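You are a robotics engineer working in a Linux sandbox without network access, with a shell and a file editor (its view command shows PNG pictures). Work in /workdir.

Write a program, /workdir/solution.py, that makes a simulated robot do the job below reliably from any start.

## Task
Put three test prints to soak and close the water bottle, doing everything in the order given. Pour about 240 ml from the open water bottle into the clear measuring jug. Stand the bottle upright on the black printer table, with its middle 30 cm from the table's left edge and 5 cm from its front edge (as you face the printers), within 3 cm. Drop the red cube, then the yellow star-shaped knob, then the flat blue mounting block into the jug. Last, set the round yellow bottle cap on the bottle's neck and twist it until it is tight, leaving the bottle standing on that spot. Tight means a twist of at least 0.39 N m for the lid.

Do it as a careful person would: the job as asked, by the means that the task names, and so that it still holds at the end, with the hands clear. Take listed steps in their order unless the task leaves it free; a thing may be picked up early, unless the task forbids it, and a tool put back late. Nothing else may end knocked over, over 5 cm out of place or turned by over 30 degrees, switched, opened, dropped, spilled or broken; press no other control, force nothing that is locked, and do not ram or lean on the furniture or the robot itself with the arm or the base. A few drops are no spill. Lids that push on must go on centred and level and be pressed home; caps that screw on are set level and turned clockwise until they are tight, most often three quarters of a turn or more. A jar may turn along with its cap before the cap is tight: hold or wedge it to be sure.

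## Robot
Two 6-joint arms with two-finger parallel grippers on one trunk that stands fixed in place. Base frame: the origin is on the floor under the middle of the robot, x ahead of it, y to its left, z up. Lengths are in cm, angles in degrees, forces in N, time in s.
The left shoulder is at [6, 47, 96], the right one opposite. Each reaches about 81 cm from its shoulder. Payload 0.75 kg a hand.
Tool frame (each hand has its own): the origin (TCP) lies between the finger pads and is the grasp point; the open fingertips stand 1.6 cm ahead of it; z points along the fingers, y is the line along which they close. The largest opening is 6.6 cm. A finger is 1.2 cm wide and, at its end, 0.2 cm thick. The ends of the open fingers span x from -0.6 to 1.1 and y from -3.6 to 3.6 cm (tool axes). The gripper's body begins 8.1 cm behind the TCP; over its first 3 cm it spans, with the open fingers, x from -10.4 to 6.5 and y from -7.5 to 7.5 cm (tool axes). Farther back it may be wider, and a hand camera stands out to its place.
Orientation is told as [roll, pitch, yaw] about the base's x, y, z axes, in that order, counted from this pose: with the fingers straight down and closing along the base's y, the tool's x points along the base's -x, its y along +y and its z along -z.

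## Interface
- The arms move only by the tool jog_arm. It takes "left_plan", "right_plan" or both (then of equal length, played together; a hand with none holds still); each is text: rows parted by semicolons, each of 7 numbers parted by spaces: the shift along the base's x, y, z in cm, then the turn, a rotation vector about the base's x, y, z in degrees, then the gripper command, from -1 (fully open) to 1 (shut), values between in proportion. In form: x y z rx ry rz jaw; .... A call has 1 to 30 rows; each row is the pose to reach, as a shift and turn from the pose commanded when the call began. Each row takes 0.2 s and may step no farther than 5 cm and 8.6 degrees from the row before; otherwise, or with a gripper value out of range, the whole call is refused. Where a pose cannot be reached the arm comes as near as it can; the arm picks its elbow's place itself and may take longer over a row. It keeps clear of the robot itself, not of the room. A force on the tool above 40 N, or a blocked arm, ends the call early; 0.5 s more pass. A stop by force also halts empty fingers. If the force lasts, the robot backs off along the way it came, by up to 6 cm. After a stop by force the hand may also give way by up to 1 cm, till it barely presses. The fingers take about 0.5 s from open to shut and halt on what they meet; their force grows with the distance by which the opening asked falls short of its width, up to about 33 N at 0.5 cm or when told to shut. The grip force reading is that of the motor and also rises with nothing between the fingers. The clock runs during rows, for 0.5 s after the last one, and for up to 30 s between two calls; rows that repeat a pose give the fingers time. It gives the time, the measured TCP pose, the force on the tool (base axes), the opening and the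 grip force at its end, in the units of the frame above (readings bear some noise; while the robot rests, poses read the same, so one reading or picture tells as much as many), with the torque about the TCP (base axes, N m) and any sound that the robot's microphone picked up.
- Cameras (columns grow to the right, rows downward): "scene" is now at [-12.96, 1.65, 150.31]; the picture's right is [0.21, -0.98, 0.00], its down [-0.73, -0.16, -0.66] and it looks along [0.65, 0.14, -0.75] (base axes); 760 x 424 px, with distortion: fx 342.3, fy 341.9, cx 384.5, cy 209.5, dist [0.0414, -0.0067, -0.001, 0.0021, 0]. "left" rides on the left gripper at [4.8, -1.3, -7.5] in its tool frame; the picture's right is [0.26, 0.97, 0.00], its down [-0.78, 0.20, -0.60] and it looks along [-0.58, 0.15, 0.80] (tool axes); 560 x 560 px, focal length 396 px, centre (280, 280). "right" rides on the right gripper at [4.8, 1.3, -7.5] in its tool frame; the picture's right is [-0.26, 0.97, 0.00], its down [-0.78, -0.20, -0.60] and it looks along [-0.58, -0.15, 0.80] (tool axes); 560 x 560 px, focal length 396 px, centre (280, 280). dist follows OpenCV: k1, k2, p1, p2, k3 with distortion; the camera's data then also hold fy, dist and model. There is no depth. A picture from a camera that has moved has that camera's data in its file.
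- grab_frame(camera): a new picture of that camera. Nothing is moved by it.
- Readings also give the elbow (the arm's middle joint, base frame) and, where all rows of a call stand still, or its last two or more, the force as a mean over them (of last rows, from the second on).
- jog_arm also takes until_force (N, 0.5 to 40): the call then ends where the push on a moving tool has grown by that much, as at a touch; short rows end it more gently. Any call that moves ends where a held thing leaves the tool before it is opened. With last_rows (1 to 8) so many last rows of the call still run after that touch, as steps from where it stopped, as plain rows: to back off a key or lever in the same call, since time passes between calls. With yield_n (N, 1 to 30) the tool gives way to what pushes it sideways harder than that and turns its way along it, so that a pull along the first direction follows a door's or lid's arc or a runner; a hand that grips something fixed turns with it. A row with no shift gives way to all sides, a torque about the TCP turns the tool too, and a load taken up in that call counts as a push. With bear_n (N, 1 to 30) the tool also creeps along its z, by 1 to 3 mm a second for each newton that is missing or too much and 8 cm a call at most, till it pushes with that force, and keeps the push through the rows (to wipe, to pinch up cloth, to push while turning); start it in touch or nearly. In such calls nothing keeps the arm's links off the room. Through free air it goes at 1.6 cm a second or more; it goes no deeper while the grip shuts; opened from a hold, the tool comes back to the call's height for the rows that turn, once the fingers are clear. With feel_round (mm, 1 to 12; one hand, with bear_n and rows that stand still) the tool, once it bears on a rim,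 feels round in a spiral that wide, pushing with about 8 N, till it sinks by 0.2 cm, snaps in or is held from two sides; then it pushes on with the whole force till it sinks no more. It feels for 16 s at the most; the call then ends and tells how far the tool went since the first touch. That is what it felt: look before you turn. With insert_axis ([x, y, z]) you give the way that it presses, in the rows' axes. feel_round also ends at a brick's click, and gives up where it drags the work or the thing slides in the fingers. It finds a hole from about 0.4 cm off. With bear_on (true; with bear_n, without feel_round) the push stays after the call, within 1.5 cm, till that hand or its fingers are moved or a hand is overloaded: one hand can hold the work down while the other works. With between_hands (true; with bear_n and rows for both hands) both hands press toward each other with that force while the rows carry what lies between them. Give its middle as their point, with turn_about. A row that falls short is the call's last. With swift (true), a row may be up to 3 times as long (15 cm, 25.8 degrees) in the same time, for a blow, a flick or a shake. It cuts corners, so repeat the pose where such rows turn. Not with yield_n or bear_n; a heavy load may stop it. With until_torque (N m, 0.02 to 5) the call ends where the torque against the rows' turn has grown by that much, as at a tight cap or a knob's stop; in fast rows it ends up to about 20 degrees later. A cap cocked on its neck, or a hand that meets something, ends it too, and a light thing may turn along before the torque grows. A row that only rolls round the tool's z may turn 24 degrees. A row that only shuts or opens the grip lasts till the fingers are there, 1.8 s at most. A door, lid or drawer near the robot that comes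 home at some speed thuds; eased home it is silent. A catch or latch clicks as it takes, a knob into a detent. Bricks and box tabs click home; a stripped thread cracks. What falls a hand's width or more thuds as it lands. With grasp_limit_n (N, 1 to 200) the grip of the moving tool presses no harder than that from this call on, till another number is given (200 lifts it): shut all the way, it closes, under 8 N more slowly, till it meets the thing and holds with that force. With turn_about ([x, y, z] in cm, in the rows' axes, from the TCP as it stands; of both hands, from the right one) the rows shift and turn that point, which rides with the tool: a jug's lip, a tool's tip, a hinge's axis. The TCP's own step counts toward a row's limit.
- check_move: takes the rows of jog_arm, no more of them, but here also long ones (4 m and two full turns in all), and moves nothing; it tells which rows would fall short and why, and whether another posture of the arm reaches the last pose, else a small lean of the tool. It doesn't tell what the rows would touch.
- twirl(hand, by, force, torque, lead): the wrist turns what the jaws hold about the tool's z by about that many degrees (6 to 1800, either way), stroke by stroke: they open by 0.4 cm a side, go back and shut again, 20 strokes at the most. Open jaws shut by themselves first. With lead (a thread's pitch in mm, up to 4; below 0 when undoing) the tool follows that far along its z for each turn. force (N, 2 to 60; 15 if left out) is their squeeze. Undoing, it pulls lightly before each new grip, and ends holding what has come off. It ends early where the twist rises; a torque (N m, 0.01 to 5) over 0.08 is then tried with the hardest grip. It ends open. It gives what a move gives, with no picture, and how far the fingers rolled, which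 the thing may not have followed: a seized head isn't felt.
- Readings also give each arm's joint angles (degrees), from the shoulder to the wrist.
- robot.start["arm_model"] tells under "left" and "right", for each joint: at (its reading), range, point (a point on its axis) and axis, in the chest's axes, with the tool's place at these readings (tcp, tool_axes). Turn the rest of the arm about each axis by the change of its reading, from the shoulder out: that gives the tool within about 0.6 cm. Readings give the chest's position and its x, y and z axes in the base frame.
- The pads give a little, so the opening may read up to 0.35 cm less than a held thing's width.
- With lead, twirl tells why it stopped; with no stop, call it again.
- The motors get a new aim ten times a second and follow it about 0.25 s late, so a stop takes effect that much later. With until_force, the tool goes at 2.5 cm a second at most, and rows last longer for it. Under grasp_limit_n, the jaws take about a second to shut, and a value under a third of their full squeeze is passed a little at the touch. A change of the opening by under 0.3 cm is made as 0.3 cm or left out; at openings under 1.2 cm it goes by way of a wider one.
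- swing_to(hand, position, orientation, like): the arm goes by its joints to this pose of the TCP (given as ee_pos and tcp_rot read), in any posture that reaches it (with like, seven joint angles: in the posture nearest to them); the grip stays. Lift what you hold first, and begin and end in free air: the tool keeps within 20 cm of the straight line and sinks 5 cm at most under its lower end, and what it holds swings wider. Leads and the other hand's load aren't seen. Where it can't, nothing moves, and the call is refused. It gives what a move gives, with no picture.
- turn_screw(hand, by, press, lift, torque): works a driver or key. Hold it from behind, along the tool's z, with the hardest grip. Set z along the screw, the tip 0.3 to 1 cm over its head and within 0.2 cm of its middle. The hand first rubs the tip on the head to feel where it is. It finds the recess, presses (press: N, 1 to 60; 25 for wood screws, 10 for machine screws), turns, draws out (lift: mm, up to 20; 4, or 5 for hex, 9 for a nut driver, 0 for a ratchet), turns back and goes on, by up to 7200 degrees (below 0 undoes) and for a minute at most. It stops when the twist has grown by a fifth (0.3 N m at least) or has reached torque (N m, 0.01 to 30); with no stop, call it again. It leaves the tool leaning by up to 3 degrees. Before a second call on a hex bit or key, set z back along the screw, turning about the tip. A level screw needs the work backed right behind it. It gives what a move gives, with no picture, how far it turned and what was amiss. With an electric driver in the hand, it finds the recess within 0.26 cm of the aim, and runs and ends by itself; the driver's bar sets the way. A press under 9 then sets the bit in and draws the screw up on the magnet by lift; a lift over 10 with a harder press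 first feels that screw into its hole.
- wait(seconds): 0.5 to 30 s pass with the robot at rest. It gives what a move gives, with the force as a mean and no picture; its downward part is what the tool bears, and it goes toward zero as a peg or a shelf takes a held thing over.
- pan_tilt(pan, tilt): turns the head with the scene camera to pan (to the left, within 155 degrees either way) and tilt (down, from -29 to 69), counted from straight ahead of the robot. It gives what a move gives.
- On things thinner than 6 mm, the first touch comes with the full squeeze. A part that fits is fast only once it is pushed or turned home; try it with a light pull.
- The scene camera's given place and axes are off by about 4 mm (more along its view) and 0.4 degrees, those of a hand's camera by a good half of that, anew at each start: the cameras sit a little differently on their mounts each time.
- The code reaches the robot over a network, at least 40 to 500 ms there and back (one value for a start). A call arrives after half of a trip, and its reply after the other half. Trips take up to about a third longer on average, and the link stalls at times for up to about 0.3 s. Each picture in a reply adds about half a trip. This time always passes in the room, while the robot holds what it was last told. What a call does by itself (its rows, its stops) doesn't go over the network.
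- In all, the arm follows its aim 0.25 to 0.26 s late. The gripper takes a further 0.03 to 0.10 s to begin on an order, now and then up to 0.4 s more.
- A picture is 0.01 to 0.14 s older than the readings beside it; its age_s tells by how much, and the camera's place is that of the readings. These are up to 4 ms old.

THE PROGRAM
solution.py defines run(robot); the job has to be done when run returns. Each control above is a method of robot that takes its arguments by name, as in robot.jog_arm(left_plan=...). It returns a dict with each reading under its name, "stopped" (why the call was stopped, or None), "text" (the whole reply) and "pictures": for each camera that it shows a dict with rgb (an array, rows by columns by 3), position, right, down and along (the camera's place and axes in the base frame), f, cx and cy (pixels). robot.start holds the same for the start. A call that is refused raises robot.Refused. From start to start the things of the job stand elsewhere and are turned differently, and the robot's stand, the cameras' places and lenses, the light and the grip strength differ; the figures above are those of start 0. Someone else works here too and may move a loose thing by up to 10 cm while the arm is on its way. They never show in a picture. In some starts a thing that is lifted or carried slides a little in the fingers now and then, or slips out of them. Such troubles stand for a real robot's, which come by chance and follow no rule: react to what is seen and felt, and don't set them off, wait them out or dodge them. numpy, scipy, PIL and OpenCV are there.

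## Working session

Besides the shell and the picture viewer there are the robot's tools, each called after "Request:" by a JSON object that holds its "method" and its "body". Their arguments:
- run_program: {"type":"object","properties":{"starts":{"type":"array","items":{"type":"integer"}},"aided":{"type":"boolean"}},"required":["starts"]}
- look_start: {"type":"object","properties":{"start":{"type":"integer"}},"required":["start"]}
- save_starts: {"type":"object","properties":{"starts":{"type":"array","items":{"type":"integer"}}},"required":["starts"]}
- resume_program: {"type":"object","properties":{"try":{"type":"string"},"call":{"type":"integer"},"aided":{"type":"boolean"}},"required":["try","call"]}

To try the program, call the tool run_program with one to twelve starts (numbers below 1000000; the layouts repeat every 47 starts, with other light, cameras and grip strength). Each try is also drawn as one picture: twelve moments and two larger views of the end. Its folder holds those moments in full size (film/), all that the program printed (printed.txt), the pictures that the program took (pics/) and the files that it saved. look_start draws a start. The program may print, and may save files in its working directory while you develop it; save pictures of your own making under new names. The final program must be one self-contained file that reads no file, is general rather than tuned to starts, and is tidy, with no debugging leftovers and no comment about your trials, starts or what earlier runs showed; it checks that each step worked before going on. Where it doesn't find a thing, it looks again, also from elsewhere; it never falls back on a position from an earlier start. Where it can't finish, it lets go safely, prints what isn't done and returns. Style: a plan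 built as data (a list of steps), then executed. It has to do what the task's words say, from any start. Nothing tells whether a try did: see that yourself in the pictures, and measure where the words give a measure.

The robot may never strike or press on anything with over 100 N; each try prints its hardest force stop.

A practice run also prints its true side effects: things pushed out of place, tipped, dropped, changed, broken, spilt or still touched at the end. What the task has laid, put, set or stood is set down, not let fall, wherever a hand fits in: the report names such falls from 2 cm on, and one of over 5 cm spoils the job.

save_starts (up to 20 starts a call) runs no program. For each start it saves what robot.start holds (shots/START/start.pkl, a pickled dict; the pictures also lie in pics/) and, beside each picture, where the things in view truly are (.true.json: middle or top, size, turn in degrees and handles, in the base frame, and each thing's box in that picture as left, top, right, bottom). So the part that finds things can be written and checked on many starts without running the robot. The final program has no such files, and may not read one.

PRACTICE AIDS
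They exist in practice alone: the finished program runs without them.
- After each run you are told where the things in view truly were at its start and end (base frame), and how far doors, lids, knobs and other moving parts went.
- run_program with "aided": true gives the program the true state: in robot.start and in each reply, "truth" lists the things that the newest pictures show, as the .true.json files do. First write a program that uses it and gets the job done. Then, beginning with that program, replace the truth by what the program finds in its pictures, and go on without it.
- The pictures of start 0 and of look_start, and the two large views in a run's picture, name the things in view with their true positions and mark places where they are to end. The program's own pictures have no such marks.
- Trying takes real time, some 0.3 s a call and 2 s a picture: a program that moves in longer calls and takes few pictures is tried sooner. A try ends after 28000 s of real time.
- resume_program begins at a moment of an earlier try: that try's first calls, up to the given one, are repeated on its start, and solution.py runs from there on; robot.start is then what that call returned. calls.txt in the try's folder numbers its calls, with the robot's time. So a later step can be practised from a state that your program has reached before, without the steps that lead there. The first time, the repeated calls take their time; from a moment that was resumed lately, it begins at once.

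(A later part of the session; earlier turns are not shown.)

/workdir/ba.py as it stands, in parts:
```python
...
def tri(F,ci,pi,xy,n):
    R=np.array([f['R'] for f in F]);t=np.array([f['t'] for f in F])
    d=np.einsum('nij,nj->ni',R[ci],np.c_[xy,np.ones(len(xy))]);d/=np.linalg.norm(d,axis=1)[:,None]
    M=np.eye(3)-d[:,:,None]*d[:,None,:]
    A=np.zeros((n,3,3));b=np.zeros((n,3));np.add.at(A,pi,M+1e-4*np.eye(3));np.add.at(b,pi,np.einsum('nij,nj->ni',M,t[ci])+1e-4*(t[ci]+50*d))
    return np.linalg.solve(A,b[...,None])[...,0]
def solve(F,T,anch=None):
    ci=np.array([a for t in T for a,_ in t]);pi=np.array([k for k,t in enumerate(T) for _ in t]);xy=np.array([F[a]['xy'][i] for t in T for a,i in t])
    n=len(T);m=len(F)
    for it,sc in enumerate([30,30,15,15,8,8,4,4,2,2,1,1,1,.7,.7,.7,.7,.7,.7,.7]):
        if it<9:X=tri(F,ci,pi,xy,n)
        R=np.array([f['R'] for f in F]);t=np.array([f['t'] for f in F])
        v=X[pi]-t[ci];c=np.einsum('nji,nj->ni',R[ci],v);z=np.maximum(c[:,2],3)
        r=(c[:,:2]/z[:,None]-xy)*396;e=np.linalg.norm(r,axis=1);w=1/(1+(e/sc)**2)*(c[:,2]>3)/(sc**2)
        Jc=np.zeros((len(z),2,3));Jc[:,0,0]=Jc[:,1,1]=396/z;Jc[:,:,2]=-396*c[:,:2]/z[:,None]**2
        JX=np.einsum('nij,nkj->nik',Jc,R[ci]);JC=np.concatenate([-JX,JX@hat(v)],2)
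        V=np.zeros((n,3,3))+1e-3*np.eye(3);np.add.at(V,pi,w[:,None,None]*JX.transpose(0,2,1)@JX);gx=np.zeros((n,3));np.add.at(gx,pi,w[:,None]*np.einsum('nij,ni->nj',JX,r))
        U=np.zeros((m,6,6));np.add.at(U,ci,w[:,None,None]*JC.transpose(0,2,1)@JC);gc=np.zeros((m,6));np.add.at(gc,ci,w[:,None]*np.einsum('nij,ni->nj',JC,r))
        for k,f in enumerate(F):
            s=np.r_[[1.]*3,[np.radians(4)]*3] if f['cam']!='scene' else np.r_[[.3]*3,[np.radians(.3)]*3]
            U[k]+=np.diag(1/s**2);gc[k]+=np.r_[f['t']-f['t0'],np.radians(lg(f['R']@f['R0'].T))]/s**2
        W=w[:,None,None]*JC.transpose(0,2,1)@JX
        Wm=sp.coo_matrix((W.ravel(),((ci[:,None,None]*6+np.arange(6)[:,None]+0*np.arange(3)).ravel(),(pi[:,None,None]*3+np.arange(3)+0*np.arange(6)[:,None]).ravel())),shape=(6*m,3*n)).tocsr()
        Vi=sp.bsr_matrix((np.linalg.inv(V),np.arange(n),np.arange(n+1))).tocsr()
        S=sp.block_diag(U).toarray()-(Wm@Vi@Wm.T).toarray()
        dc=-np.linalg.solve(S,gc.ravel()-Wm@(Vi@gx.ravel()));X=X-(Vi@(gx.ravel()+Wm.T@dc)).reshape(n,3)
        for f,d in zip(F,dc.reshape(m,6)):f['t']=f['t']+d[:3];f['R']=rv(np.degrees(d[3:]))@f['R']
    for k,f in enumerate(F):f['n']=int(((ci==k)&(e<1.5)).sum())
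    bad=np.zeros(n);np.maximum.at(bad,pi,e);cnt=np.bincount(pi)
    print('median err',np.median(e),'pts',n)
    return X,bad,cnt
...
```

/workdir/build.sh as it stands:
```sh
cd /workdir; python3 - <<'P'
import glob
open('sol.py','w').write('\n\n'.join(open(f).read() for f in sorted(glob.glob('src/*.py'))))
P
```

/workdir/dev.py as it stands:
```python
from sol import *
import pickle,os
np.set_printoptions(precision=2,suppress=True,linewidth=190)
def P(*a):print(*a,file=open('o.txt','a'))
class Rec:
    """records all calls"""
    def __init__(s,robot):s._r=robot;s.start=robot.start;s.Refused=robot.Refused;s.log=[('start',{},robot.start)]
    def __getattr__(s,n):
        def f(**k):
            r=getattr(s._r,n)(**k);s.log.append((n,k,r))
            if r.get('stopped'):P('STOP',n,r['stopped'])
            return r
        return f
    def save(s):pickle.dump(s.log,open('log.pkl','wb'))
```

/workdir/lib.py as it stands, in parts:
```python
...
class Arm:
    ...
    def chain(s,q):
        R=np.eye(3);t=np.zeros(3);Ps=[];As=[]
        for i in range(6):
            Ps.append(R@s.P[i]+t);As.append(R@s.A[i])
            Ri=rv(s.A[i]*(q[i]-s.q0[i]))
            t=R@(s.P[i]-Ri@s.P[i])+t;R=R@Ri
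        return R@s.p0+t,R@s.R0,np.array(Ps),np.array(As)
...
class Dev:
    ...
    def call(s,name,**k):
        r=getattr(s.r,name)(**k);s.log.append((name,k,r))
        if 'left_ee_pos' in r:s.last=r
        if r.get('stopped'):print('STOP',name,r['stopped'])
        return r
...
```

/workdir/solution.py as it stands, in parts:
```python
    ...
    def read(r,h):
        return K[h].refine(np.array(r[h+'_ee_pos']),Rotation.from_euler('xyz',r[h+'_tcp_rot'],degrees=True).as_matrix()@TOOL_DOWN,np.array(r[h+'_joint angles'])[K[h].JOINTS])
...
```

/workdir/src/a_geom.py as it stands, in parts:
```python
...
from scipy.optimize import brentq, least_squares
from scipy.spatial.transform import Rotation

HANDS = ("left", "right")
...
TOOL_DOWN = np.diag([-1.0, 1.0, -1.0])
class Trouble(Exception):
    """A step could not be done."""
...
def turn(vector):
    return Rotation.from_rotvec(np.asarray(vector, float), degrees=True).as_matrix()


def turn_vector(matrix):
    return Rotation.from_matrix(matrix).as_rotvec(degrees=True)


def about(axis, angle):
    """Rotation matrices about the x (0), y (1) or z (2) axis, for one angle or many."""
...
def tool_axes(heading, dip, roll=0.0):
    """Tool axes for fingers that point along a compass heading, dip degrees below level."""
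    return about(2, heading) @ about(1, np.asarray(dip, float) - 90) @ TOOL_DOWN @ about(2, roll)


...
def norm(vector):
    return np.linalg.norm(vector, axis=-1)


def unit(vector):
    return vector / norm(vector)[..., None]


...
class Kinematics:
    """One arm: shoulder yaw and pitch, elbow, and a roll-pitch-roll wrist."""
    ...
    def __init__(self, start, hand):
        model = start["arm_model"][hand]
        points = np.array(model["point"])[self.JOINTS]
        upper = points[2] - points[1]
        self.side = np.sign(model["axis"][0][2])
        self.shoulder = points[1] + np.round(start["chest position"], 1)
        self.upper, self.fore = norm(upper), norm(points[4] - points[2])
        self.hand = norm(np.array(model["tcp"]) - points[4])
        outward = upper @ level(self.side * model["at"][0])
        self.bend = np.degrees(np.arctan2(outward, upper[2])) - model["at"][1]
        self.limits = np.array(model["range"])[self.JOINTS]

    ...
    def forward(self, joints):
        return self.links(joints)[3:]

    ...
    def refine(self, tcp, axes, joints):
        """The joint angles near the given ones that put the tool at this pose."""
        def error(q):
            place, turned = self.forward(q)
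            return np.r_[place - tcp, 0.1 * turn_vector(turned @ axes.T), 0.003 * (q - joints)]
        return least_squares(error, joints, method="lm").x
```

View /workdir/v/b.png

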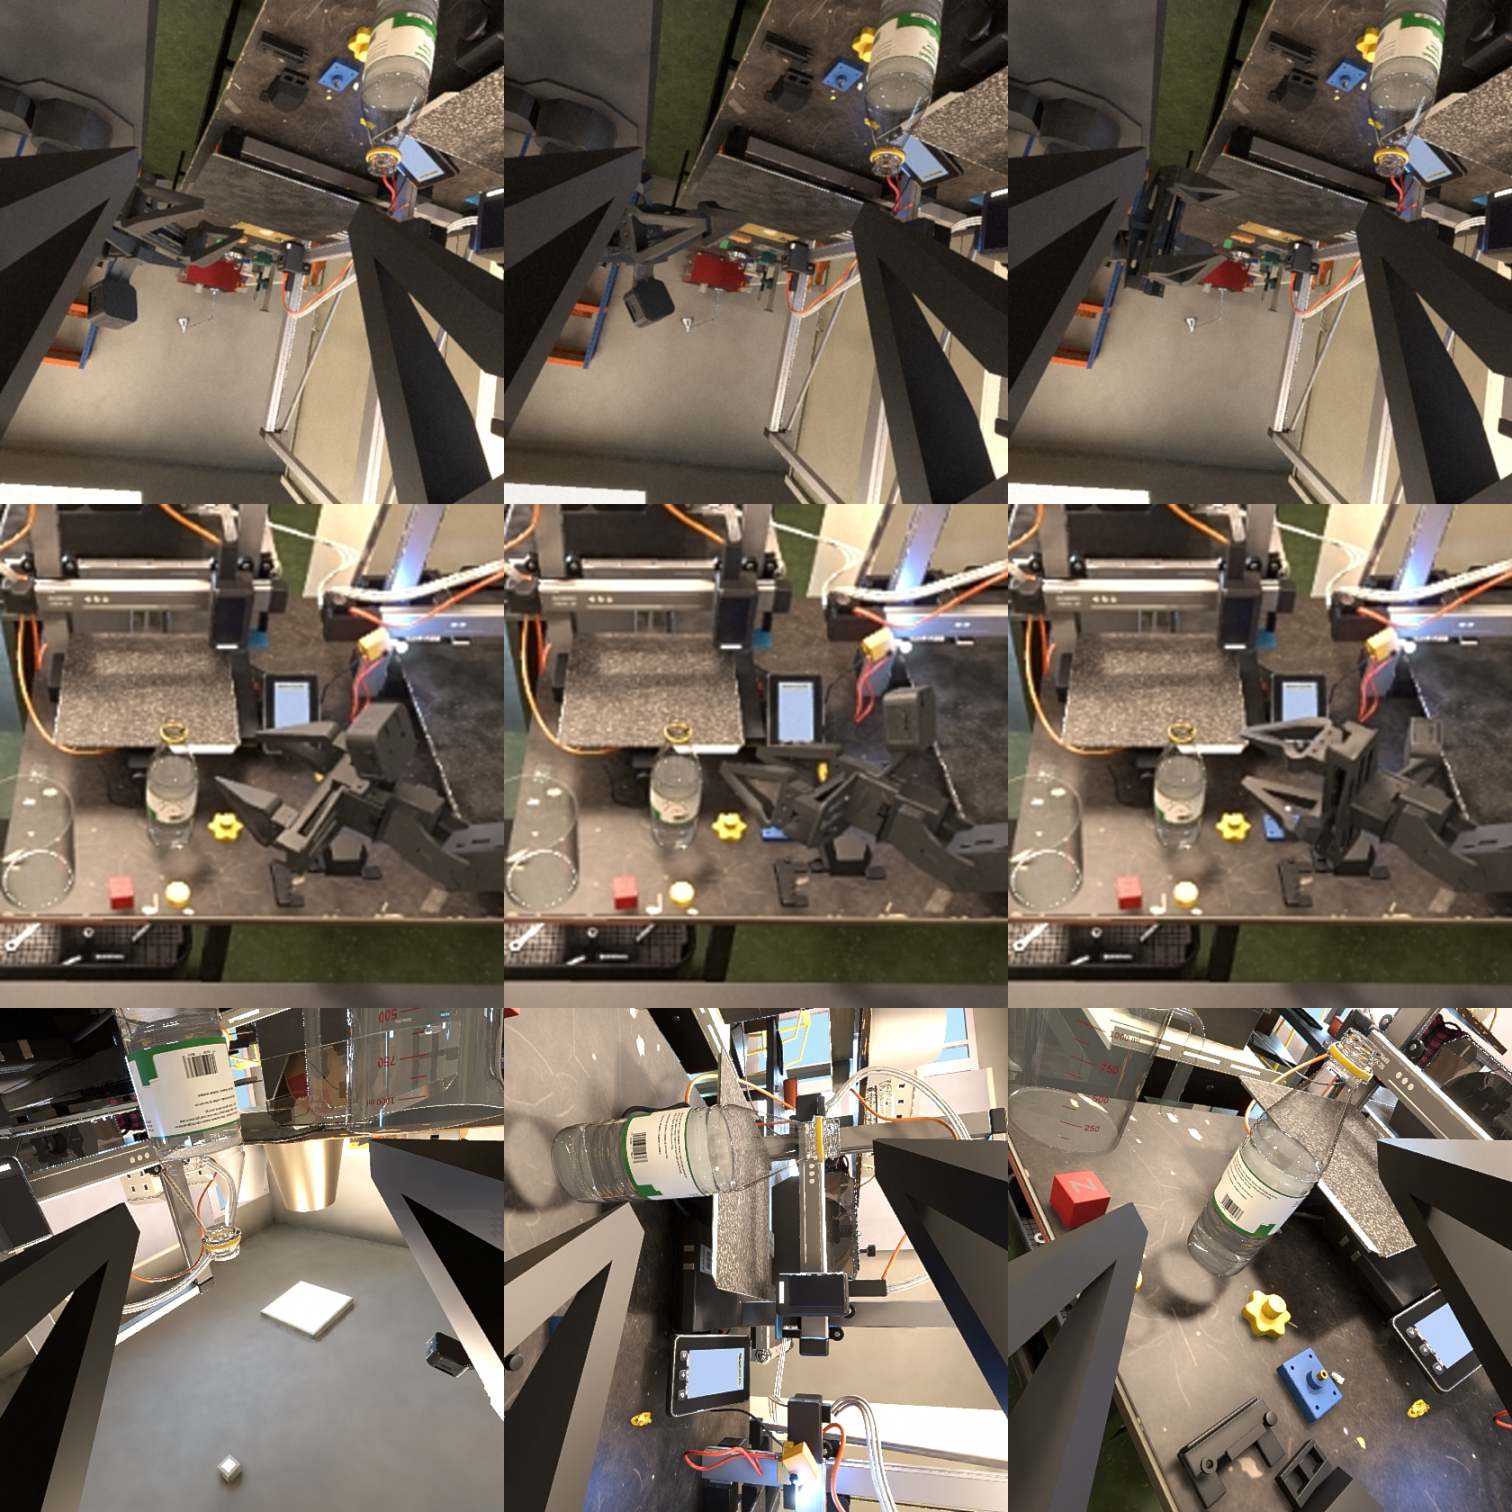

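```bash
cd /workdir; cat > src/b_view.py <<'E'
# ---------------------------------------------------------------- pictures and self-calibration

class View:
    """A picture with the place and axes of its camera."""

    def __init__(self, name, picture, joints=None, opening=0.0):
        self.name, self.rgb, self.joints, self.opening = name, picture["rgb"], joints, opening
        self.place = np.array(picture["position"], float)
        self.axes = Rotation.from_matrix(np.array([picture[k] for k in ("right", "down", "along")]).T).as_matrix()
        self.told = self.place, self.axes
        self.focal = np.array([picture["f"], picture.get("fy", picture["f"])])
        self.centre = np.array([picture["cx"], picture["cy"]]) - 0.5
        self.distortion = np.array(picture.get("dist", np.zeros(5)), float)
        self.grey = cv2.cvtColor(self.rgb, cv2.COLOR_RGB2GRAY)
        self.clear = np.full(self.grey.shape, 255, np.uint8)
        self.features = None

    def project(self, points):
        local = (np.asarray(points, float) - self.place) @ self.axes
        depth = np.maximum(local[..., 2], 0.1)
        x, y = local[..., 0] / depth, local[..., 1] / depth
        if self.distortion.any():
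            k1, k2, p1, p2, k3 = self.distortion
            r2 = np.minimum(x * x + y * y, 4.0)
            gain = 1 + r2 * (k1 + r2 * (k2 + r2 * k3))
            x, y = (x * gain + 2 * p1 * x * y + p2 * (r2 + 2 * x * x),
                    y * gain + 2 * p2 * x * y + p1 * (r2 + 2 * y * y))
        return np.stack([x, y], -1) * self.focal + self.centre

    def flat(self, pixels):
        """Pixels as undistorted coordinates at unit depth."""
        scaled = (np.asarray(pixels, float) - self.centre) / self.focal
        return cv2.undistortPoints(scaled.reshape(-1, 1, 2), np.eye(3), self.distortion).reshape(scaled.shape)

    def rays(self, pixels):
        flat = self.flat(pixels)
        return unit(np.concatenate([flat, np.ones_like(flat[..., :1])], -1) @ self.axes.T)

    def at_height(self, pixels, height):
        rays = self.rays(pixels)
        return self.place + rays * ((height - self.place[2]) / np.minimum(rays[..., 2], -1e-3))[..., None]

    def sample(self, image, pixels):
        """Interpolated values of an image at these pixels; 0 outside it."""
        flat = np.clip(np.asarray(pixels, np.float32).reshape(-1, 2), -10, 5000)
        grid = np.concatenate([flat, np.zeros((-len(flat) % 512, 2), np.float32)]).reshape(-1, 512, 2)
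        values = cv2.remap(image, grid, None, cv2.INTER_LINEAR).reshape((-1,) + image.shape[2:])
        return values[:len(flat)].reshape(np.shape(pixels)[:-1] + image.shape[2:])

    def sees(self, pixels):
        return self.sample(self.clear, pixels) == 255

    def cover(self, points, margin=4):
        """Marks the outline of these points as hidden."""
        ahead = points[(points - self.place) @ self.axes[:, 2] > 0.1]
        if len(ahead) > 2:
            hull = cv2.convexHull(np.clip(self.project(ahead), -3e4, 3e4).astype(np.int32))
            cv2.fillConvexPoly(self.clear, hull, 0)
            cv2.polylines(self.clear, [hull], True, 0, 2 * margin)

    def keypoints(self):
        if self.features is None:
            sift = cv2.SIFT_create(1800, contrastThreshold=0.015, enable_precise_upscale=True)
            points, marks = sift.detectAndCompute(cv2.GaussianBlur(self.grey, (0, 0), 0.5), self.clear)
            if len(points) < 8:
                self.features = np.zeros((0, 2)), np.zeros((0, 128), np.float32)
            else:
                self.features = self.flat([p.pt for p in points]), np.sqrt(marks / marks.sum(1, keepdims=True))
        return self.features


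def matches(first, second):
    """Index pairs of the keypoints that two views share."""
    (flat_a, marks_a), (flat_b, marks_b) = first.keypoints(), second.keypoints()
    if min(len(flat_a), len(flat_b)) < 20:
        return []
    likeness = marks_a @ marks_b.T
    a, b = np.arange(len(flat_a)), likeness.argmax(1)
    best, mutual = likeness[a, b], likeness.argmax(0)[b] == a
    likeness[a, b] = 0
    keep = mutual & (1 - best < 0.7 * (1 - likeness.max(1)))
    a, b = a[keep], b[keep]
    if len(a) < 20:
        return []
    _, agree = cv2.findEssentialMat(flat_a[a], flat_b[b], np.eye(3), cv2.USAC_MAGSAC, 0.999, 1.2 / first.focal[0])
    if agree is None or np.count_nonzero(agree) < 20:
        return []
    return list(zip(a[agree[:, 0] > 0], b[agree[:, 0] > 0]))


def sightings(views):
    """For each sighting of a point seen in several views: view number, point number, coordinates."""
    first = np.cumsum([0] + [len(view.keypoints()[0]) for view in views])
    links = np.array([(first[i] + a, first[j] + b) for i in range(len(views)) for j in range(i)
                      for a, b in matches(views[i], views[j])]).reshape(-1, 2)
    graph = sparse.coo_matrix((np.ones(len(links)), links.T), shape=(first[-1], first[-1]))
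    point = connected_components(graph, directed=False)[1]
    view = np.repeat(np.arange(len(views)), np.diff(first))
    count = np.bincount(point)
    distinct = np.bincount(np.unique(point * len(views) + view) // len(views))
    keep = ((count > 1) & (count == distinct))[point]
    flat = np.concatenate([v.keypoints()[0] for v in views])
    return view[keep], np.unique(point[keep], return_inverse=True)[1], flat[keep]


def summed(index, values, count):
    total = np.zeros((count,) + values.shape[1:])
    np.add.at(total, index, values)
    return total


def block_matrix(rows, columns, blocks, shape):
    i, j = np.indices(blocks.shape[1:])
    i, j = rows[:, None, None] * blocks.shape[1] + i, columns[:, None, None] * blocks.shape[2] + j
    return sparse.csr_matrix((blocks.ravel(), (i.ravel(), j.ravel())), shape=shape)


def adjust_bundle(views, model_pose, spread):
    """Fits the errors of joints and camera mounts, and the views' poses, to the points they share.

    Returns the errors, the well-seen points, and how many sightings fit in each view."""
    cam, pt, flat = sightings(views)
    if len(pt) < 200:
        raise Trouble("the pictures share too few points")
    cams, pts, errors = len(views), pt.max() + 1, np.zeros(len(spread))
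    slack = np.tile(np.repeat([0.03, np.radians(0.04)], 3), cams)
    for view in views:
        view.place, view.axes = model_pose(view, errors)

    def off_model(trial):
        poses = [model_pose(view, trial) for view in views]
        return np.concatenate([np.r_[view.place - place, np.radians(turn_vector(view.axes @ axes.T))]
                               for view, (place, axes) in zip(views, poses)]) / slack

    for noise in (40, 30, 20, 12, 8, 5, 3, 2, 1.5, 1, 0.8, 0.7, 0.7, 0.7, 0.7):
        place, axes = np.array([v.place for v in views])[cam], np.array([v.axes for v in views])[cam]
        if noise > 1:
            ray = unit(np.einsum("nij,nj->ni", axes, np.c_[flat, np.ones(len(flat))]))
            across = np.eye(3) * 1.0001 - ray[:, :, None] * ray[:, None]
            target = across @ (place + 50 * ray)[..., None]
            points = np.linalg.solve(summed(pt, across, pts), summed(pt, target, pts))[..., 0]
        sight = points[pt] - place
        local = np.einsum("nji,nj->ni", axes, sight)
        depth = np.maximum(local[:, 2:], 3)
        miss = 400 * (local[:, :2] / depth - flat)
        weight = (local[:, 2] > 3) / (noise ** 2 + (miss ** 2).sum(1))
        by_point = (400 / depth)[..., None] * (axes[:, :, :2] - axes[:, :, 2:] * (local[:, :2] / depth)[:, None]).mT
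        by_camera = np.concatenate([-by_point, np.cross(by_point, sight[:, None])], 2)
        weighted_point, weighted_camera = weight[:, None, None] * by_point.mT, weight[:, None, None] * by_camera.mT
        point_inverse = np.linalg.inv(summed(pt, weighted_point @ by_point, pts) + 1e-3 * np.eye(3))
        point_pull = summed(pt, weighted_point @ miss[..., None], pts).ravel()
        shared = block_matrix(cam, pt, weighted_camera @ by_point, (6 * cams, 3 * pts))
        inverse = block_matrix(np.arange(pts), np.arange(pts), point_inverse, (3 * pts, 3 * pts))
        own = block_matrix(cam, cam, weighted_camera @ by_camera, (6 * cams, 6 * cams))
        off = off_model(errors)
        tie = np.c_[np.diag(1 / slack), np.array([off_model(errors + 0.01 * e) - off for e in np.eye(len(errors))]).T * 100]
        normal, pull = tie.T @ tie, tie.T @ off
        normal[:6 * cams, :6 * cams] += (own - shared @ inverse @ shared.T).toarray()
        normal[6 * cams:, 6 * cams:] += np.diag(spread ** -2.0)
        pull[:6 * cams] += summed(cam, weighted_camera @ miss[..., None], cams).ravel() - shared @ (inverse @ point_pull)
        pull[6 * cams:] += errors / spread ** 2
        step = -np.linalg.solve(normal, pull)
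        errors = errors + step[6 * cams:]
        points = points - (inverse @ (point_pull + shared.T @ step[:6 * cams])).reshape(-1, 3)
        for view, change in zip(views, step[:6 * cams].reshape(-1, 6)):
            view.place, view.axes = view.place + change[:3], turn(np.degrees(change[3:])) @ view.axes
    fits = norm(miss) < 1.2
    sharp = np.trace(point_inverse, axis1=1, axis2=2) < 0.4 ** 2
    return errors, points[sharp & (np.bincount(pt, ~fits) == 0)], np.bincount(cam, fits, cams)
E
sed -i 's/^from scipy.spatial.transform import Rotation/from scipy.sparse.csgraph import connected_components\nfrom scipy.spatial.transform import Rotation/' src/a_geom.py
cat > src/c_arm.py <<'E'
# ---------------------------------------------------------------- the arms

MAX_OPENING = 6.6
FRICTION_BAND = np.array([0.25, 1.8, 0.65, 0.5, 0.6, 0.4])
ERROR_SPREAD = np.array([1.0, 1.0, 1.5, 3.0, 3.0, 3.0] + [0.2] * 3 + [0.25] * 3)
SCENE_SPREAD = np.array([0.5] * 3 + [0.4] * 3)


def finger_outline(side, opening):
    """Corners of one finger in the tool frame."""
    return np.array([[x, side * (opening / 2 + y), z] for z, xs, ys in (
        (1.6, (-0.6, 0.6), (0, 0.3)), (-4.0, (-1.6, 2.0), (0, 3.0)), (-6.0, (-2.0, 2.4), (0, 4.0)))
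        for x in xs for y in ys])


class Arm:
    """One arm with its hand camera. Joint angles and poses are the true ones unless called read."""

    def __init__(self, robot, name):
        self.robot, self.name = robot, name
        self.chain = Kinematics(robot.start, name)
        self.errors = np.zeros(12)
        self.mount = None
        self.jaw, self.sense = -1.0, np.zeros(6)
        self.note(robot.start)
        self.command = self.read.copy()

    def note(self, reply):
        """Takes over the readings of a reply."""
        name = self.name
        axes = Rotation.from_euler("xyz", reply[name + "_tcp_rot"], degrees=True).as_matrix() @ TOOL_DOWN
        rough = np.array(reply[name + "_joint angles"])[Kinematics.JOINTS]
        self.read = self.chain.refine(np.array(reply[name + "_ee_pos"]), axes, rough)
        self.opening, self.time = reply[name + "_width"], reply["time_s"]
        self.force, self.torque = np.array(reply[name + "_contact_force"]), np.array(reply[name + "_wrist_torque"])
        return reply

    @property
    def joints(self):
        return self.read + self.errors[:6]

    @property
    def pose(self):
        return self.chain.forward(self.joints)

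    def learn_mount(self, start):
        model, view = start["arm_model"][self.name], View(self.name, start["pictures"][self.name])
        axes = Rotation.from_matrix(np.array(model["tool_axes"]).T).as_matrix()
        self.mount = axes.T @ (view.place - start[self.name + "_ee_pos"]), axes.T @ view.axes

    def camera_pose(self, read, errors):
        tcp, axes = self.chain.forward(read + errors[:6])
        return tcp + axes @ (self.mount[0] + errors[6:9]), axes @ turn(errors[9:]) @ self.mount[1]

    def view_of(self, picture):
        view = View(self.name, picture, opening=self.opening)
        axes = view.axes @ self.mount[1].T
        tcp = view.place - axes @ self.mount[0]
        view.joints = self.chain.refine(tcp, axes, self.read)
        for side in (-1, 1):
            view.cover(tcp + finger_outline(side, self.opening) @ axes.T, 12)
        view.place, view.axes = self.camera_pose(view.joints, self.errors)
        return view

    def look(self):
        return self.view_of(self.robot.grab_frame(camera=self.name)["pictures"][self.name])

    def rest(self, seconds=0.5):
        return self.note(self.robot.wait(seconds=seconds))

    def jog(self, commands, **options):
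        """Plays these commanded joint angles as the rows of one call."""
        tcp, axes = self.chain.forward(self.command)
        places, turns = self.chain.forward(np.array(commands))
        rows = np.c_[places - tcp, turn_vector(turns @ axes.T), np.full(len(places), self.jaw)]
        plan = ";".join(" ".join(f"{value:.3f}" for value in row) for row in rows)
        reply = self.note(self.robot.jog_arm(**{self.name + "_plan": plan}, **options))
        self.command = np.array(commands[-1])
        if reply["stopped"]:
            self.command, self.sense = self.read.copy(), np.zeros(6)
        return reply

    def compensated(self, path):
        """Commands that make the joints follow a path in spite of their sag and friction."""
        lead, at, commands = self.command - self.read, self.joints, []
        for joints in path:
            moves = np.abs(joints - at) > 0.1
            sense = np.where(moves, np.sign(joints - at), self.sense)
            lead = lead + (sense - self.sense) * FRICTION_BAND / 2
            self.sense, at = sense, np.where(moves, joints, at)
            commands.append(joints - self.errors[:6] + lead)
        return np.clip(commands, *self.chain.limits.T)

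    def paced(self, path, speed, spin):
        """The path at one posture a row, easing in and out, at most speed cm and spin degrees a row."""
        path = np.vstack([self.joints, path])
        tcp, axes = self.chain.forward(path)
        cost = np.max([norm(np.diff(tcp, axis=0)) / speed, norm(turn_vector(axes[1:] @ axes[:-1].mT)) / spin,
                       np.abs(np.diff(path, axis=0)).max(1) / 9], 0)
        along = np.r_[0, np.cumsum(cost + 1e-6)]
        count = int(np.ceil(along[-1] + min(along[-1], 2)))
        pace = np.minimum(1, (np.minimum(np.arange(count), np.arange(count)[::-1]) + 1) / 3)
        return np.array([np.interp(np.cumsum(pace) / pace.sum() * along[-1], along, q) for q in path.T]).T

    def follow(self, path, speed=3.0, spin=6.0, **options):
        """Moves through a dense list of postures. Returns why the move was stopped, or None."""
        rows = self.paced(path, speed, spin)
        while len(rows):
            count = min(len(rows), 28, int(150 / spin))
            stopped = self.jog(self.compensated(rows[:count]), **options)["stopped"]
            if stopped:
                return stopped
            rows = rows[count:]
        return None

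    def settle(self, joints, within=0.15, tries=4):
        """Nudges the arm until the TCP is this near to where the posture puts it."""
        tcp, axes = self.chain.forward(joints)
        for _ in range(tries):
            place, turned = self.pose
            if norm(place - tcp) < within and norm(turn_vector(turned @ axes.T)) < 5 * within:
                break
            self.follow([joints], 1.0, 3.0)
        return norm(self.pose[0] - tcp)

    def grip(self, opening, force=None):
        self.jaw = 1 - 2 * opening / MAX_OPENING
        return self.jog([self.command] * 4, **({"grasp_limit_n": force} if force else {}))

    def line(self, tcp, axes, start=None):
        """Postures along the straight way to a pose; None where the joints cannot go that way."""
        start = self.joints if start is None else start
        place, turned = self.chain.forward(start)
        spin = turn_vector(axes @ turned.T)
        share = np.linspace(0, 1, int(max(norm(tcp - place) / 0.7, norm(spin) / 2)) + 2)[1:, None]
        return self.track(place + share * (tcp - place), turn(share * spin) @ turned, start)

    def track(self, places, turns, start):
        """Postures for a dense list of poses that begins near a posture; None if there are none."""
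        path = self.chain.inverse(places, turns, np.sign(start[4]))
        steps = np.abs(np.diff(np.vstack([start, path]), axis=0))
        return path if self.allowed(path).all() and steps.max() < 15 else None

    def allowed(self, joints, margin=5.0):
        low, high = self.chain.limits.T
        return ((joints > low + margin) & (joints < high - margin)).all(-1)

    def posture(self, tcp, axes, bent=1):
        return self.chain.inverse(np.asarray(tcp, float), axes, bent)


def between(first, last):
    """Postures evenly spaced between two, the last one included."""
    return np.linspace(first, last, int(np.abs(last - first).max() / 2) + 2)[1:]


def calibrate(arms, views):
    """Finds the errors of the arms' joints and of the camera mounts. Returns points of the room."""
    def model_pose(view, errors):
        if view.name == "scene":
            place, axes = view.told
            return place + axes @ errors[24:27], axes @ turn(errors[27:])
        first = 12 * HANDS.index(view.name)
        return arms[view.name].camera_pose(view.joints, errors[first:first + 12])

    errors, points, support = adjust_bundle(views, model_pose, np.r_[ERROR_SPREAD, ERROR_SPREAD, SCENE_SPREAD])
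    for number, name in enumerate(HANDS):
        arms[name].errors = errors[12 * number:12 * number + 12]
    return errors, points, support
E
sh build.sh; cat > t3.py <<'E'
from dev import *
# candidate survey poses: print joints and where the camera looks
d=pickle.load(open('shots/0/start.pkl','rb'))
class R: start=d
SURVEY={'right':[(26,-24,110,20,90,0),(30,-14,106,45,70,0),(30,-6,107,60,60,-20),(31,-10,106,50,50,70),(31,-16,104,10,75,100),(33,-18,104,40,105,0),(31,-12,107,0,85,-30),(32,-22,103,80,80,0)],
'left':[(26,26,110,-20,90,0),(30,20,106,-45,70,0),(30,10,107,-60,60,20),(31,14,106,-50,50,-70),(31,20,104,-10,75,-100),(33,22,104,-40,105,0),(31,14,107,0,85,30),(32,28,103,-80,80,0)]}
for h in HANDS:
    a=Arm(R,h);a.learn_mount(d)
    for s in SURVEY[h]:
        q=a.posture(s[:3],tool_axes(*s[3:]));p,A=a.camera_pose(q,np.zeros(12))
        print(h,s,q.round(),p.round(),(p+A[:,2]*(76-p[2])/A[2,2]).round())
E
python3 t3.py
```

```text
left (26, 26, 110, -20, 90, 0) [ 46. -13.  96.   0.  97.  26.] [ 21.  27. 118.] [52. 24. 76.]
left (30, 20, 106, -45, 70, 0) [ 49. -12. 106.  -2.  67.   5.] [ 24.  24. 111.] [68. -6. 76.]
left (30, 10, 107, -60, 60, 20) [ 56.  -3.  97.   2.  56. -25.] [ 26.  17. 111.] [ 63. -55.  76.]
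left (31, 14, 106, -50, 50, -70) [ 54. -13. 113.  -4.  40.  76.] [ 24.  15. 111.] [73. 12. 76.]
left (31, 20, 104, -10, 75, -100) [ 53.  -6. 102. -11.  73. 145.] [ 30.  16. 112.] [33. 39. 76.]
left (33, 22, 104, -40, 105, 0) [ 42.  12.  80.   1. 103.   3.] [ 30.  23. 112.] [45. 19. 76.]
left (31, 14, 107, 0, 85, 30) [55.  9. 77. -4. 91. 25.] [ 26.  15. 114.] [58.  8. 76.]
left (32, 28, 103, -80, 80, 0) [ 32. -11. 109.   8.  76. -50.] [ 30.  34. 110.] [43.  1. 76.]
right (26, -24, 110, 20, 90, 0) [ 49. -10.  93.   0.  97.  29.] [ 21. -24. 117.] [ 52. -22.  76.]
right (30, -14, 106, 45, 70, 0) [56. -3. 96. -4. 67. 12.] [ 24. -18. 111.] [68. 12. 76.]
right (30, -6, 107, 60, 60, -20) [ 60.   3.  89.   0.  57. -21.] [ 26. -13. 111.] [62. 59. 76.]
right (31, -10, 106, 50, 50, 70) [ 58.  -7. 107.  -8.  41.  83.] [ 24. -11. 111.] [74. -8. 76.]
right (31, -16, 104, 10, 75, 100) [ 57.   0.  95. -11.  75. 149.] [ 30. -12. 112.] [ 33. -35.  76.]
right (33, -18, 104, 40, 105, 0) [ 46.  18.  71.   2. 106.   6.] [ 30. -19. 112.] [ 45. -14.  76.]
right (31, -12, 107, 0, 85, -30) [56. 12. 72. -4. 93. 26.] [ 26. -13. 114.] [58. -5. 76.]
right (32, -22, 103, 80, 80, 0) [ 40.  -5. 102.   7.  75. -41.] [ 30. -28. 109.] [43.  5. 76.]
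```

```bash
cd /workdir; cat > t4.py <<'E'
from dev import *
d=pickle.load(open('shots/0/start.pkl','rb'))
class R: start=d
rng=np.random.default_rng(0)
box=np.array([[x,y,z] for x in(-10.4,6.5) for y in(-7.5,7.5) for z in(-8,-13)]+[[0,3.6,1.6],[0,-3.6,1.6]])
for h,sg in(('right',1),('left',-1)):
    a=Arm(R,h);a.learn_mount(d)
    grid=np.array([[x,y,z] for x in range(28,50,4) for y in (range(-24,16,4) if sg>0 else range(-8,28,4)) for z in (76,76,90)],float)
    C=[]
    while len(C)<1200:
        s=[2*rng.integers(7,21),sg*2*rng.integers(-15,2)+(0 if sg>0 else 4),2*rng.integers(52,58),sg*10*rng.integers(-3,11),10*rng.integers(4,13),10*rng.integers(-10,11)]
        q=a.posture(s[:3],tool_axes(*s[3:]))
        if not a.allowed(q,10) or q[4]<30 or abs(q[3])>60 or q[2]<35 or q[2]>135 or abs(q[5])>150:continue
        p,A=a.chain.forward(q)
        if (p+box@A.T)[:,2].min()<101:continue
        pic=dict(d['pictures'][h]);cp,cA=a.camera_pose(q,np.zeros(12));pic.update(position=cp,right=cA[:,0],down=cA[:,1],along=cA[:,2])
        if cA[2,2]>-.6:continue
        v=View(h,pic)
        for side in(-1,1):v.cover(p+finger_outline(side,6.6)@A.T,12)
        vis=v.sees(v.project(grid)).mean()
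        if vis<.6:continue
        J=[]
        for e in np.eye(12):
            p2,A2=a.camera_pose(q,e*.01);J.append(np.r_[(p2-cp)/.05,turn_vector(A2@cA.T)/.06]/.01)
        for k in range(3):J.append(np.r_[np.eye(3)[k]/.05,0,0,0])
        for k in range(3):J.append(np.r_[np.cross(np.eye(3)[k],cp-[35,0,85])*np.pi/180/.05,np.eye(3)[k]/.06])
        J.append(np.r_[(cp-[35,0,85])/100/.05,0,0,0])
        C.append((s,q,vis,np.array(J).T,cp))
    # test postures
    T=[]
    for p,ax,b in(([40,-8*sg,77],tool_axes(30*sg,85),1),([38,-8*sg,98],tool_axes(30*sg,90),1),([40,0,86],tool_axes(40*sg,8),-1)):
        q=a.posture(p,ax,b);p0,A0=a.chain.forward(q)
        T.append(np.array([np.r_[(a.chain.forward(q+e[:6]*.01)[0]-p0),turn_vector(a.chain.forward(q+e[:6]*.01)[1]@A0.T)*.2]/.01 for e in np.eye(19)]).T)
    T=np.vstack(T)
    prior=np.diag(1/np.r_[ERROR_SPREAD,[.5]*3,.15,.15,.5,3]**2)
    def cost(S):
        N=prior+sum(C[i][3].T@C[i][3] for i in S);return np.sqrt(np.trace(T@np.linalg.solve(N,T.T))/3)*(1+.8*(1-np.mean([C[i][2] for i in S])))
    S=list(range(8))
    for it in range(2):
        for k in range(8):
            S[k]=min((i for i in range(len(C)) if all(norm(C[i][4]-C[j][4])>5 for j in S[:k]+S[k+1:])),key=lambda i:cost(S[:k]+[i]+S[k+1:]))
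    print(h,cost(S))
    for i in sorted(S,key=lambda i:C[i][1][5]):print(tuple(int(x) for x in C[i][0]),C[i][1].round(),round(C[i][2],2),C[i][4].round())
E
time python3 t4.py
```

```text
right 0.34457988097569797
(32, -30, 104, 30, 70, -80) [ 34. -22. 118.  -2.  64. -75.] 0.96 [ 30. -36. 110.]
(40, -22, 110, 50, 100, -40) [ 37.  22.  53.  -2. 115. -53.] 0.97 [ 40. -26. 118.]
(34, -24, 110, 80, 100, -10) [ 43.   6.  75.  -6. 107. -49.] 0.98 [ 33. -27. 118.]
(32, -28, 112, 100, 80, 20) [ 30.  -9.  89.   9.  96. -48.] 0.99 [ 30. -34. 119.]
(20, -30, 114, -10, 60, -100) [ 77. -31. 108. -30.  99. -18.] 0.96 [ 15. -34. 120.]
(16, -24, 108, -10, 60, -90) [ 90. -21. 113. -30.  93.   9.] 0.99 [ 10. -28. 114.]
(14, -18, 110, -10, 70, -80) [ 88. -11.  97. -20.  97.  16.] 0.97 [  9. -22. 116.]
(22, -28, 110, 80, 40, 90) [ 16. -43. 131.  46.  71.  19.] 0.92 [ 17. -32. 116.]
left 0.34161565115493214
(34, 32, 114, -80, 80, 10) [ 23. -10.  86.   8.  98. -65.] 1.0 [ 33.  38. 121.]
(38, 22, 114, -70, 90, 30) [ 38.  13.  58.  -0. 109. -62.] 0.99 [ 38.  27. 122.]
(30, 26, 108, -10, 80, 80) [ 45. -13. 101.  -6.  84. -45.] 0.99 [ 28.  31. 115.]
(34, 28, 114, -70, 100, 10) [ 37.   4.  71.  -6. 114. -45.] 0.99 [ 32.  31. 122.]
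(20, 32, 110, 10, 60, 100) [ 76. -35. 119. -30.  94. -17.] 0.98 [ 15.  36. 116.]
(26, 34, 110, -90, 40, -90) [ -7. -30. 124.  50.  92.  -7.] 0.94 [ 21.  39. 116.]
(16, 20, 112, 20, 70, 90) [ 83. -12.  93. -20. 102.  10.] 0.98 [ 11.  23. 119.]
(26, 8, 114, -40, 90, -10) [ 63.  21.  45.   0. 114.  33.] 0.95 [ 21.   9. 122.]
real	0m8.357s
user	0m8.957s
sys	0m0.751s
```

```bash
cd /workdir; python3 - <<'E'
s=open('t4.py').read()
s=s.replace("        T.append(np.array([np.r_[(a.chain.forward(q+e[:6]*.01)[0]-p0),turn_vector(a.chain.forward(q+e[:6]*.01)[1]@A0.T)*.2]/.01 for e in np.eye(19)]).T)",
"""        t=np.array([np.r_[(a.chain.forward(q+e[:6]*.01)[0]-p0),turn_vector(a.chain.forward(q+e[:6]*.01)[1]@A0.T)*.2]/.01 for e in np.eye(19)]).T
        t[:3,12:15]=np.eye(3);t[:3,15:18]=np.array([np.cross(np.eye(3)[k],p0-[35,0,85])*np.pi/180 for k in range(3)]).T;t[:3,18]=(p0-[35,0,85])/100
        T.append(t)""")
s=s.replace("[.5]*3,.15,.15,.5,3]","[.3]*3,.1,.1,.3,.4]")
s=s.replace("10*rng.integers(4,13),10*rng.integers(-10,11)]","10*rng.integers(0,13),10*rng.integers(-16,17)];b=1 if s[4]>25 else -1;s.append(b)")
s=s.replace("tool_axes(*s[3:]))","tool_axes(*s[3:6]),b)").replace("q[4]<30 or","abs(q[4])<20 or").replace("q[2]>135","q[2]>145").replace("if cA[2,2]>-.6","if cA[2,2]>-.45").replace("len(C)<1200","len(C)<2500")
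s=s.replace("if vis<.6:continue","if vis<.6 or norm(cp-[38,0 if sg<0 else -5,76])>50:continue")
open('t4.py','w').write(s)
E
time python3 t4.py
```

```text
right 0.09521334444740327
(40, -28, 104, 90, 70, -70, 1) [  20.    1.   95.   19.   78. -143.] 0.81 [ 44. -33. 110.]
(16, -2, 108, 0, 30, 130, 1) [  99.   20.   78.  -59.   94. -128.] 0.91 [ 12.   1. 115.]
(36, -18, 104, 40, 110, -40, 1) [ 43.  26.  59.   1. 115. -36.] 0.92 [ 36. -21. 112.]
(18, -24, 106, 20, 40, -120, 1) [ 98. -33. 134. -51.  74. -30.] 0.87 [ 15. -30. 112.]
(24, -30, 104, -20, 60, -120, 1) [ 67. -25. 124. -30.  81. -28.] 0.96 [ 20. -34. 111.]
(16, -2, 108, -20, 30, -130, 1) [ 97.  33.  57. -57. 113. -26.] 0.75 [  9.  -4. 113.]
(38, -30, 106, 100, 30, 100, 1) [ -0.   1. 108.  59.  89. -12.] 0.84 [ 35. -36. 112.]
(32, 2, 110, 80, 60, 150, 1) [ 58.  22.  58.  11.  73. 128.] 0.96 [ 31.   3. 119.]
left 0.09827456751829906
(18, 2, 110, 0, 40, -130, 1) [  94.   18.   71.  -50.   94. -138.] 0.91 [ 15.  -1. 118.]
(38, 30, 104, 10, 100, 100, 1) [ 25.   6.  87.   6.  95. -65.] 0.94 [ 38.  35. 111.]
(40, 22, 106, 30, 120, 100, 1) [ 25.  23.  63.  26. 110. -39.] 0.86 [ 41.  28. 113.]
(18, 16, 108, 10, 40, 120, 1) [ 95.  -3. 104. -48.  95. -12.] 0.91 [ 12.  20. 114.]
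(28, 24, 108, -70, 30, -120, 1) [ 23. -34. 136.  60.  47.  42.] 0.82 [ 23.  27. 115.]
(14, 2, 106, 20, 70, 40, 1) [ 88.  24.  59. -19. 103.  65.] 0.93 [  7.   2. 112.]
(40, 28, 106, -100, 40, 140, 1) [  6.   3. 100.  50.  85. 118.] 0.69 [ 45.  31. 113.]
(40, 2, 106, -60, 60, -150, 1) [ 51.  22.  65.   5.  63. 140.] 0.86 [ 39.   1. 115.]
real	0m21.392s
user	0m22.980s
sys	0m2.697s
```

```bash
cd /workdir; cat > src/d_room.py <<'E'
# ---------------------------------------------------------------- keeping clear

def hand_balls(opening):
    """Balls (x, y, z, radius) in the tool frame that enclose the hand; the fingers' come first."""
    half = opening / 2
    fingers = [(x, side * (half + y), z, r) for side in (-1, 1) for x, y, z, r in (
        (-0.35, 0.15, 1.3, 0.3), (0.35, 0.15, 1.3, 0.3), (-0.4, 0.35, 0.3, 0.45), (0.4, 0.35, 0.3, 0.45),
        (-0.5, 0.7, -1.0, 0.7), (0.6, 0.7, -1.0, 0.7), (-0.6, 1.1, -2.6, 1.1), (0.8, 1.1, -2.6, 1.1),
        (-0.6, 1.6, -4.6, 1.6), (1.0, 1.6, -4.6, 1.6), (0.0, 2.0, -6.8, 2.3))]
    rail = [(x, y, -9.6, 1.9) for x in (-1.6, 1.6) for y in (-5.8, -3, 0, 3, 5.8)]
    rest = [(4.8, -1.3, -8.5, 2.0), (4.8, 1.3, -8.5, 2.0), (-8.2, 0, -11.5, 3.3), (-4, 0, -13, 2.5),
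            (0, 0, -13.5, 3.8), (0, 0, -17, 3.5), (0, 0, -20, 3.5)]
    return np.array(fingers + rail + rest)


FINGER_BALLS = 22


def arm_balls(arm, joints, opening):
    """Centres and radii of balls that enclose an arm, for one posture or many."""
    elbow, wrist, _, tcp, axes = arm.chain.links(joints)
    hand = hand_balls(opening)
    share = np.linspace(0, 1, 6)[:-1, None]
    centres = [tcp[..., None, :] + hand[:, :3] @ axes.mT, elbow[..., None, :] + share * (wrist - elbow)[..., None, :]]
    return np.concatenate(centres, -2), np.r_[hand[:, 3], np.full(len(share), 4.0)]


class Box:
    def __init__(self, low, high, origin=np.zeros(3), heading=0.0):
        low, high = np.array(low, float), np.array(high, float)
        self.axes, self.half = about(2, heading), (high - low) / 2
        self.middle = origin + self.axes @ (high + low) / 2

    def distance(self, points):
        beyond = np.abs((points - self.middle) @ self.axes) - self.half
        return norm(np.maximum(beyond, 0)) + np.minimum(beyond.max(-1), 0)


class Round:
    """An upright body of revolution; its profile lists (height, radius) from the foot up."""

    def __init__(self, foot, profile):
        self.foot, self.profile = foot, np.array(profile, float)

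    def distance(self, points):
        height = points[..., 2] - self.foot[2]
        aside = norm(points[..., :2] - self.foot[:2]) - np.interp(height, *self.profile.T)
        above = height - self.profile[-1, 0]
        return np.where(above > 0, np.hypot(above, np.maximum(aside, 0)), np.maximum(aside, above))


class Balls:
    def __init__(self, centres, radii):
        self.centres, self.radii = centres, radii

    def distance(self, points):
        squares = (points ** 2).sum(-1)[..., None] + (self.centres ** 2).sum(-1) - 2 * points @ self.centres.T
        return (np.sqrt(np.maximum(squares, 0)) - self.radii).min(-1)


def clearance(arm, joints, obstacles, opening, skip=0):
    """Least distance from the arm to the obstacles, leaving out its first balls."""
    centres, radii = arm_balls(arm, joints, opening)
    return np.min([(thing.distance(centres[..., skip:, :]) - radii[skip:]).min(-1) for thing in obstacles], 0)


def free_way(arm, goal, obstacles, margin=2.0):
    """Postures from the present one to the goal that keep clear of the obstacles."""
    start, chance = arm.joints, np.random.default_rng(0)
    ends = clearance(arm, np.array([start, goal]), obstacles, arm.opening) - 0.3

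    def clear(path):
        near = np.abs(path[:, None] - [start, goal]).max(-1)
        needed = np.minimum(margin, (ends + near * 0.03).min(1))
        return arm.allowed(path, 1).all() and (clearance(arm, path, obstacles, arm.opening) > needed).all()

    if clear(between(start, goal)):
        return between(start, goal)
    for reach in np.linspace(6, 45, 400):
        count = 1 if reach < 25 else 2
        stops = np.linspace(start, goal, count + 2)
        stops[1:-1] += chance.normal(size=(count, 6)) * reach * [0.6, 0.6, 0.6, 1, 1, 1] - [0, reach / 3, reach / 3, 0, 0, 0]
        path = np.vstack([between(a, b) for a, b in zip(stops, stops[1:])])
        if clear(path[::3]) and clear(path):
            return path
    raise Trouble(f"no free way for the {arm.name} arm")
E
sh build.sh; cat >> dev.py <<'E'
SURVEY={'right':[(38,-30,106,100,30,100),(40,-28,104,90,70,-70),(36,-18,104,40,110,-40),(32,2,110,80,60,150),(30,-8,106,70,80,20),(16,-2,108,-20,30,-130),(18,-24,106,20,40,-120),(24,-30,104,-20,60,-120)],
'left':[(40,28,106,-100,40,140),(40,2,106,-60,60,-150),(28,24,108,-70,30,-120),(38,30,104,10,100,100),(40,22,106,30,120,100),(30,14,106,-60,80,0),(14,2,106,20,70,40),(18,16,108,10,40,120)]}
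PARK={'left':(20,36,112,-30,80,0),'right':(20,-36,112,30,80,0)}
def other(h):return HANDS[1-HANDS.index(h)]
class Rig:
    def __init__(s,robot):
        s.R=Rec(robot);s.arms={h:Arm(s.R,h) for h in HANDS}
        s.obs=[Box((20,-100,0),(200,100,99)),Box((62,-100,0),(200,100,200)),Box((-50,-100,0),(20,100,90))]
    def go(s,h,pose,bent=1,obs=None,**k):
        a=s.arms[h];o=s.arms[other(h)]
        q=a.posture(pose[:3],tool_axes(*pose[3:6]),bent)
        a.follow(free_way(a,q,(obs or s.obs)+[Balls(*arm_balls(o,o.joints,o.opening))]),4.5,8,**k);return q
    def survey(s):
        R=s.R
        for h in HANDS:s.arms[h].learn_mount(R.start)
        R.pan_tilt(pan=0,tilt=50)
        for h in HANDS:s.go(h,PARK[h])
        s.views=[View('scene',R.grab_frame(camera='scene')['pictures']['scene'])]
        for h in HANDS:
            for p in SURVEY[h]:
                s.go(h,p);s.arms[h].rest();s.views.append(s.arms[h].look())
            s.go(h,PARK[h])
        import time;t=time.time()
        e,pts,sup=calibrate(s.arms,s.views);s.pts=pts;s.e=e
        P('calib',time.time()-t,e[:12],e[12:24],e[24:],sup,len(pts),'t',s.arms['left'].time)
        pickle.dump((s.views,e,pts,{h:s.arms[h].mount for h in HANDS}),open('cal.pkl','wb'))
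E
cat > solution.py <<'E'
import sys,os
sys.path.insert(0,'/workdir')
from dev import *
def run(robot):
    G=Rig(robot);G.survey();R=G.R;L,Rt=G.arms['left'],G.arms['right']
    V=[]
    q=G.go('right',(28,-6,108,60,10,0),-1)
    for k in range(3):
        P('pre',Rt.pose[0]-Rt.chain.forward(q)[0],Rt.joints-q);Rt.settle(q,.05,1)
    for k in range(5):
        Rt.rest();P('wait',Rt.pose[0]-Rt.chain.forward(q)[0],Rt.joints-q)
    for lp,rolls in(((30,14,112,-85,45,0),(0,60,150,-90)),((24,10,113,-90,55,0),(-90,-30,60))):
      G.go('left',lp)
      for roll in rolls:
        q=G.go('right',(28,-6,108,60,10,roll),-1);P('pre',Rt.pose[0]-Rt.chain.forward(q)[0],Rt.joints-q)
        P(Rt.settle(q));Rt.rest()
        V.append((L.look(),Rt.pose,Rt.opening,Rt.joints));V.append((View('scene',R.grab_frame(camera='scene')['pictures']['scene']),Rt.pose,Rt.opening,Rt.joints))
    pickle.dump(V,open('V.pkl','wb'))
    R.save()
E
```

```text
(no output)
```

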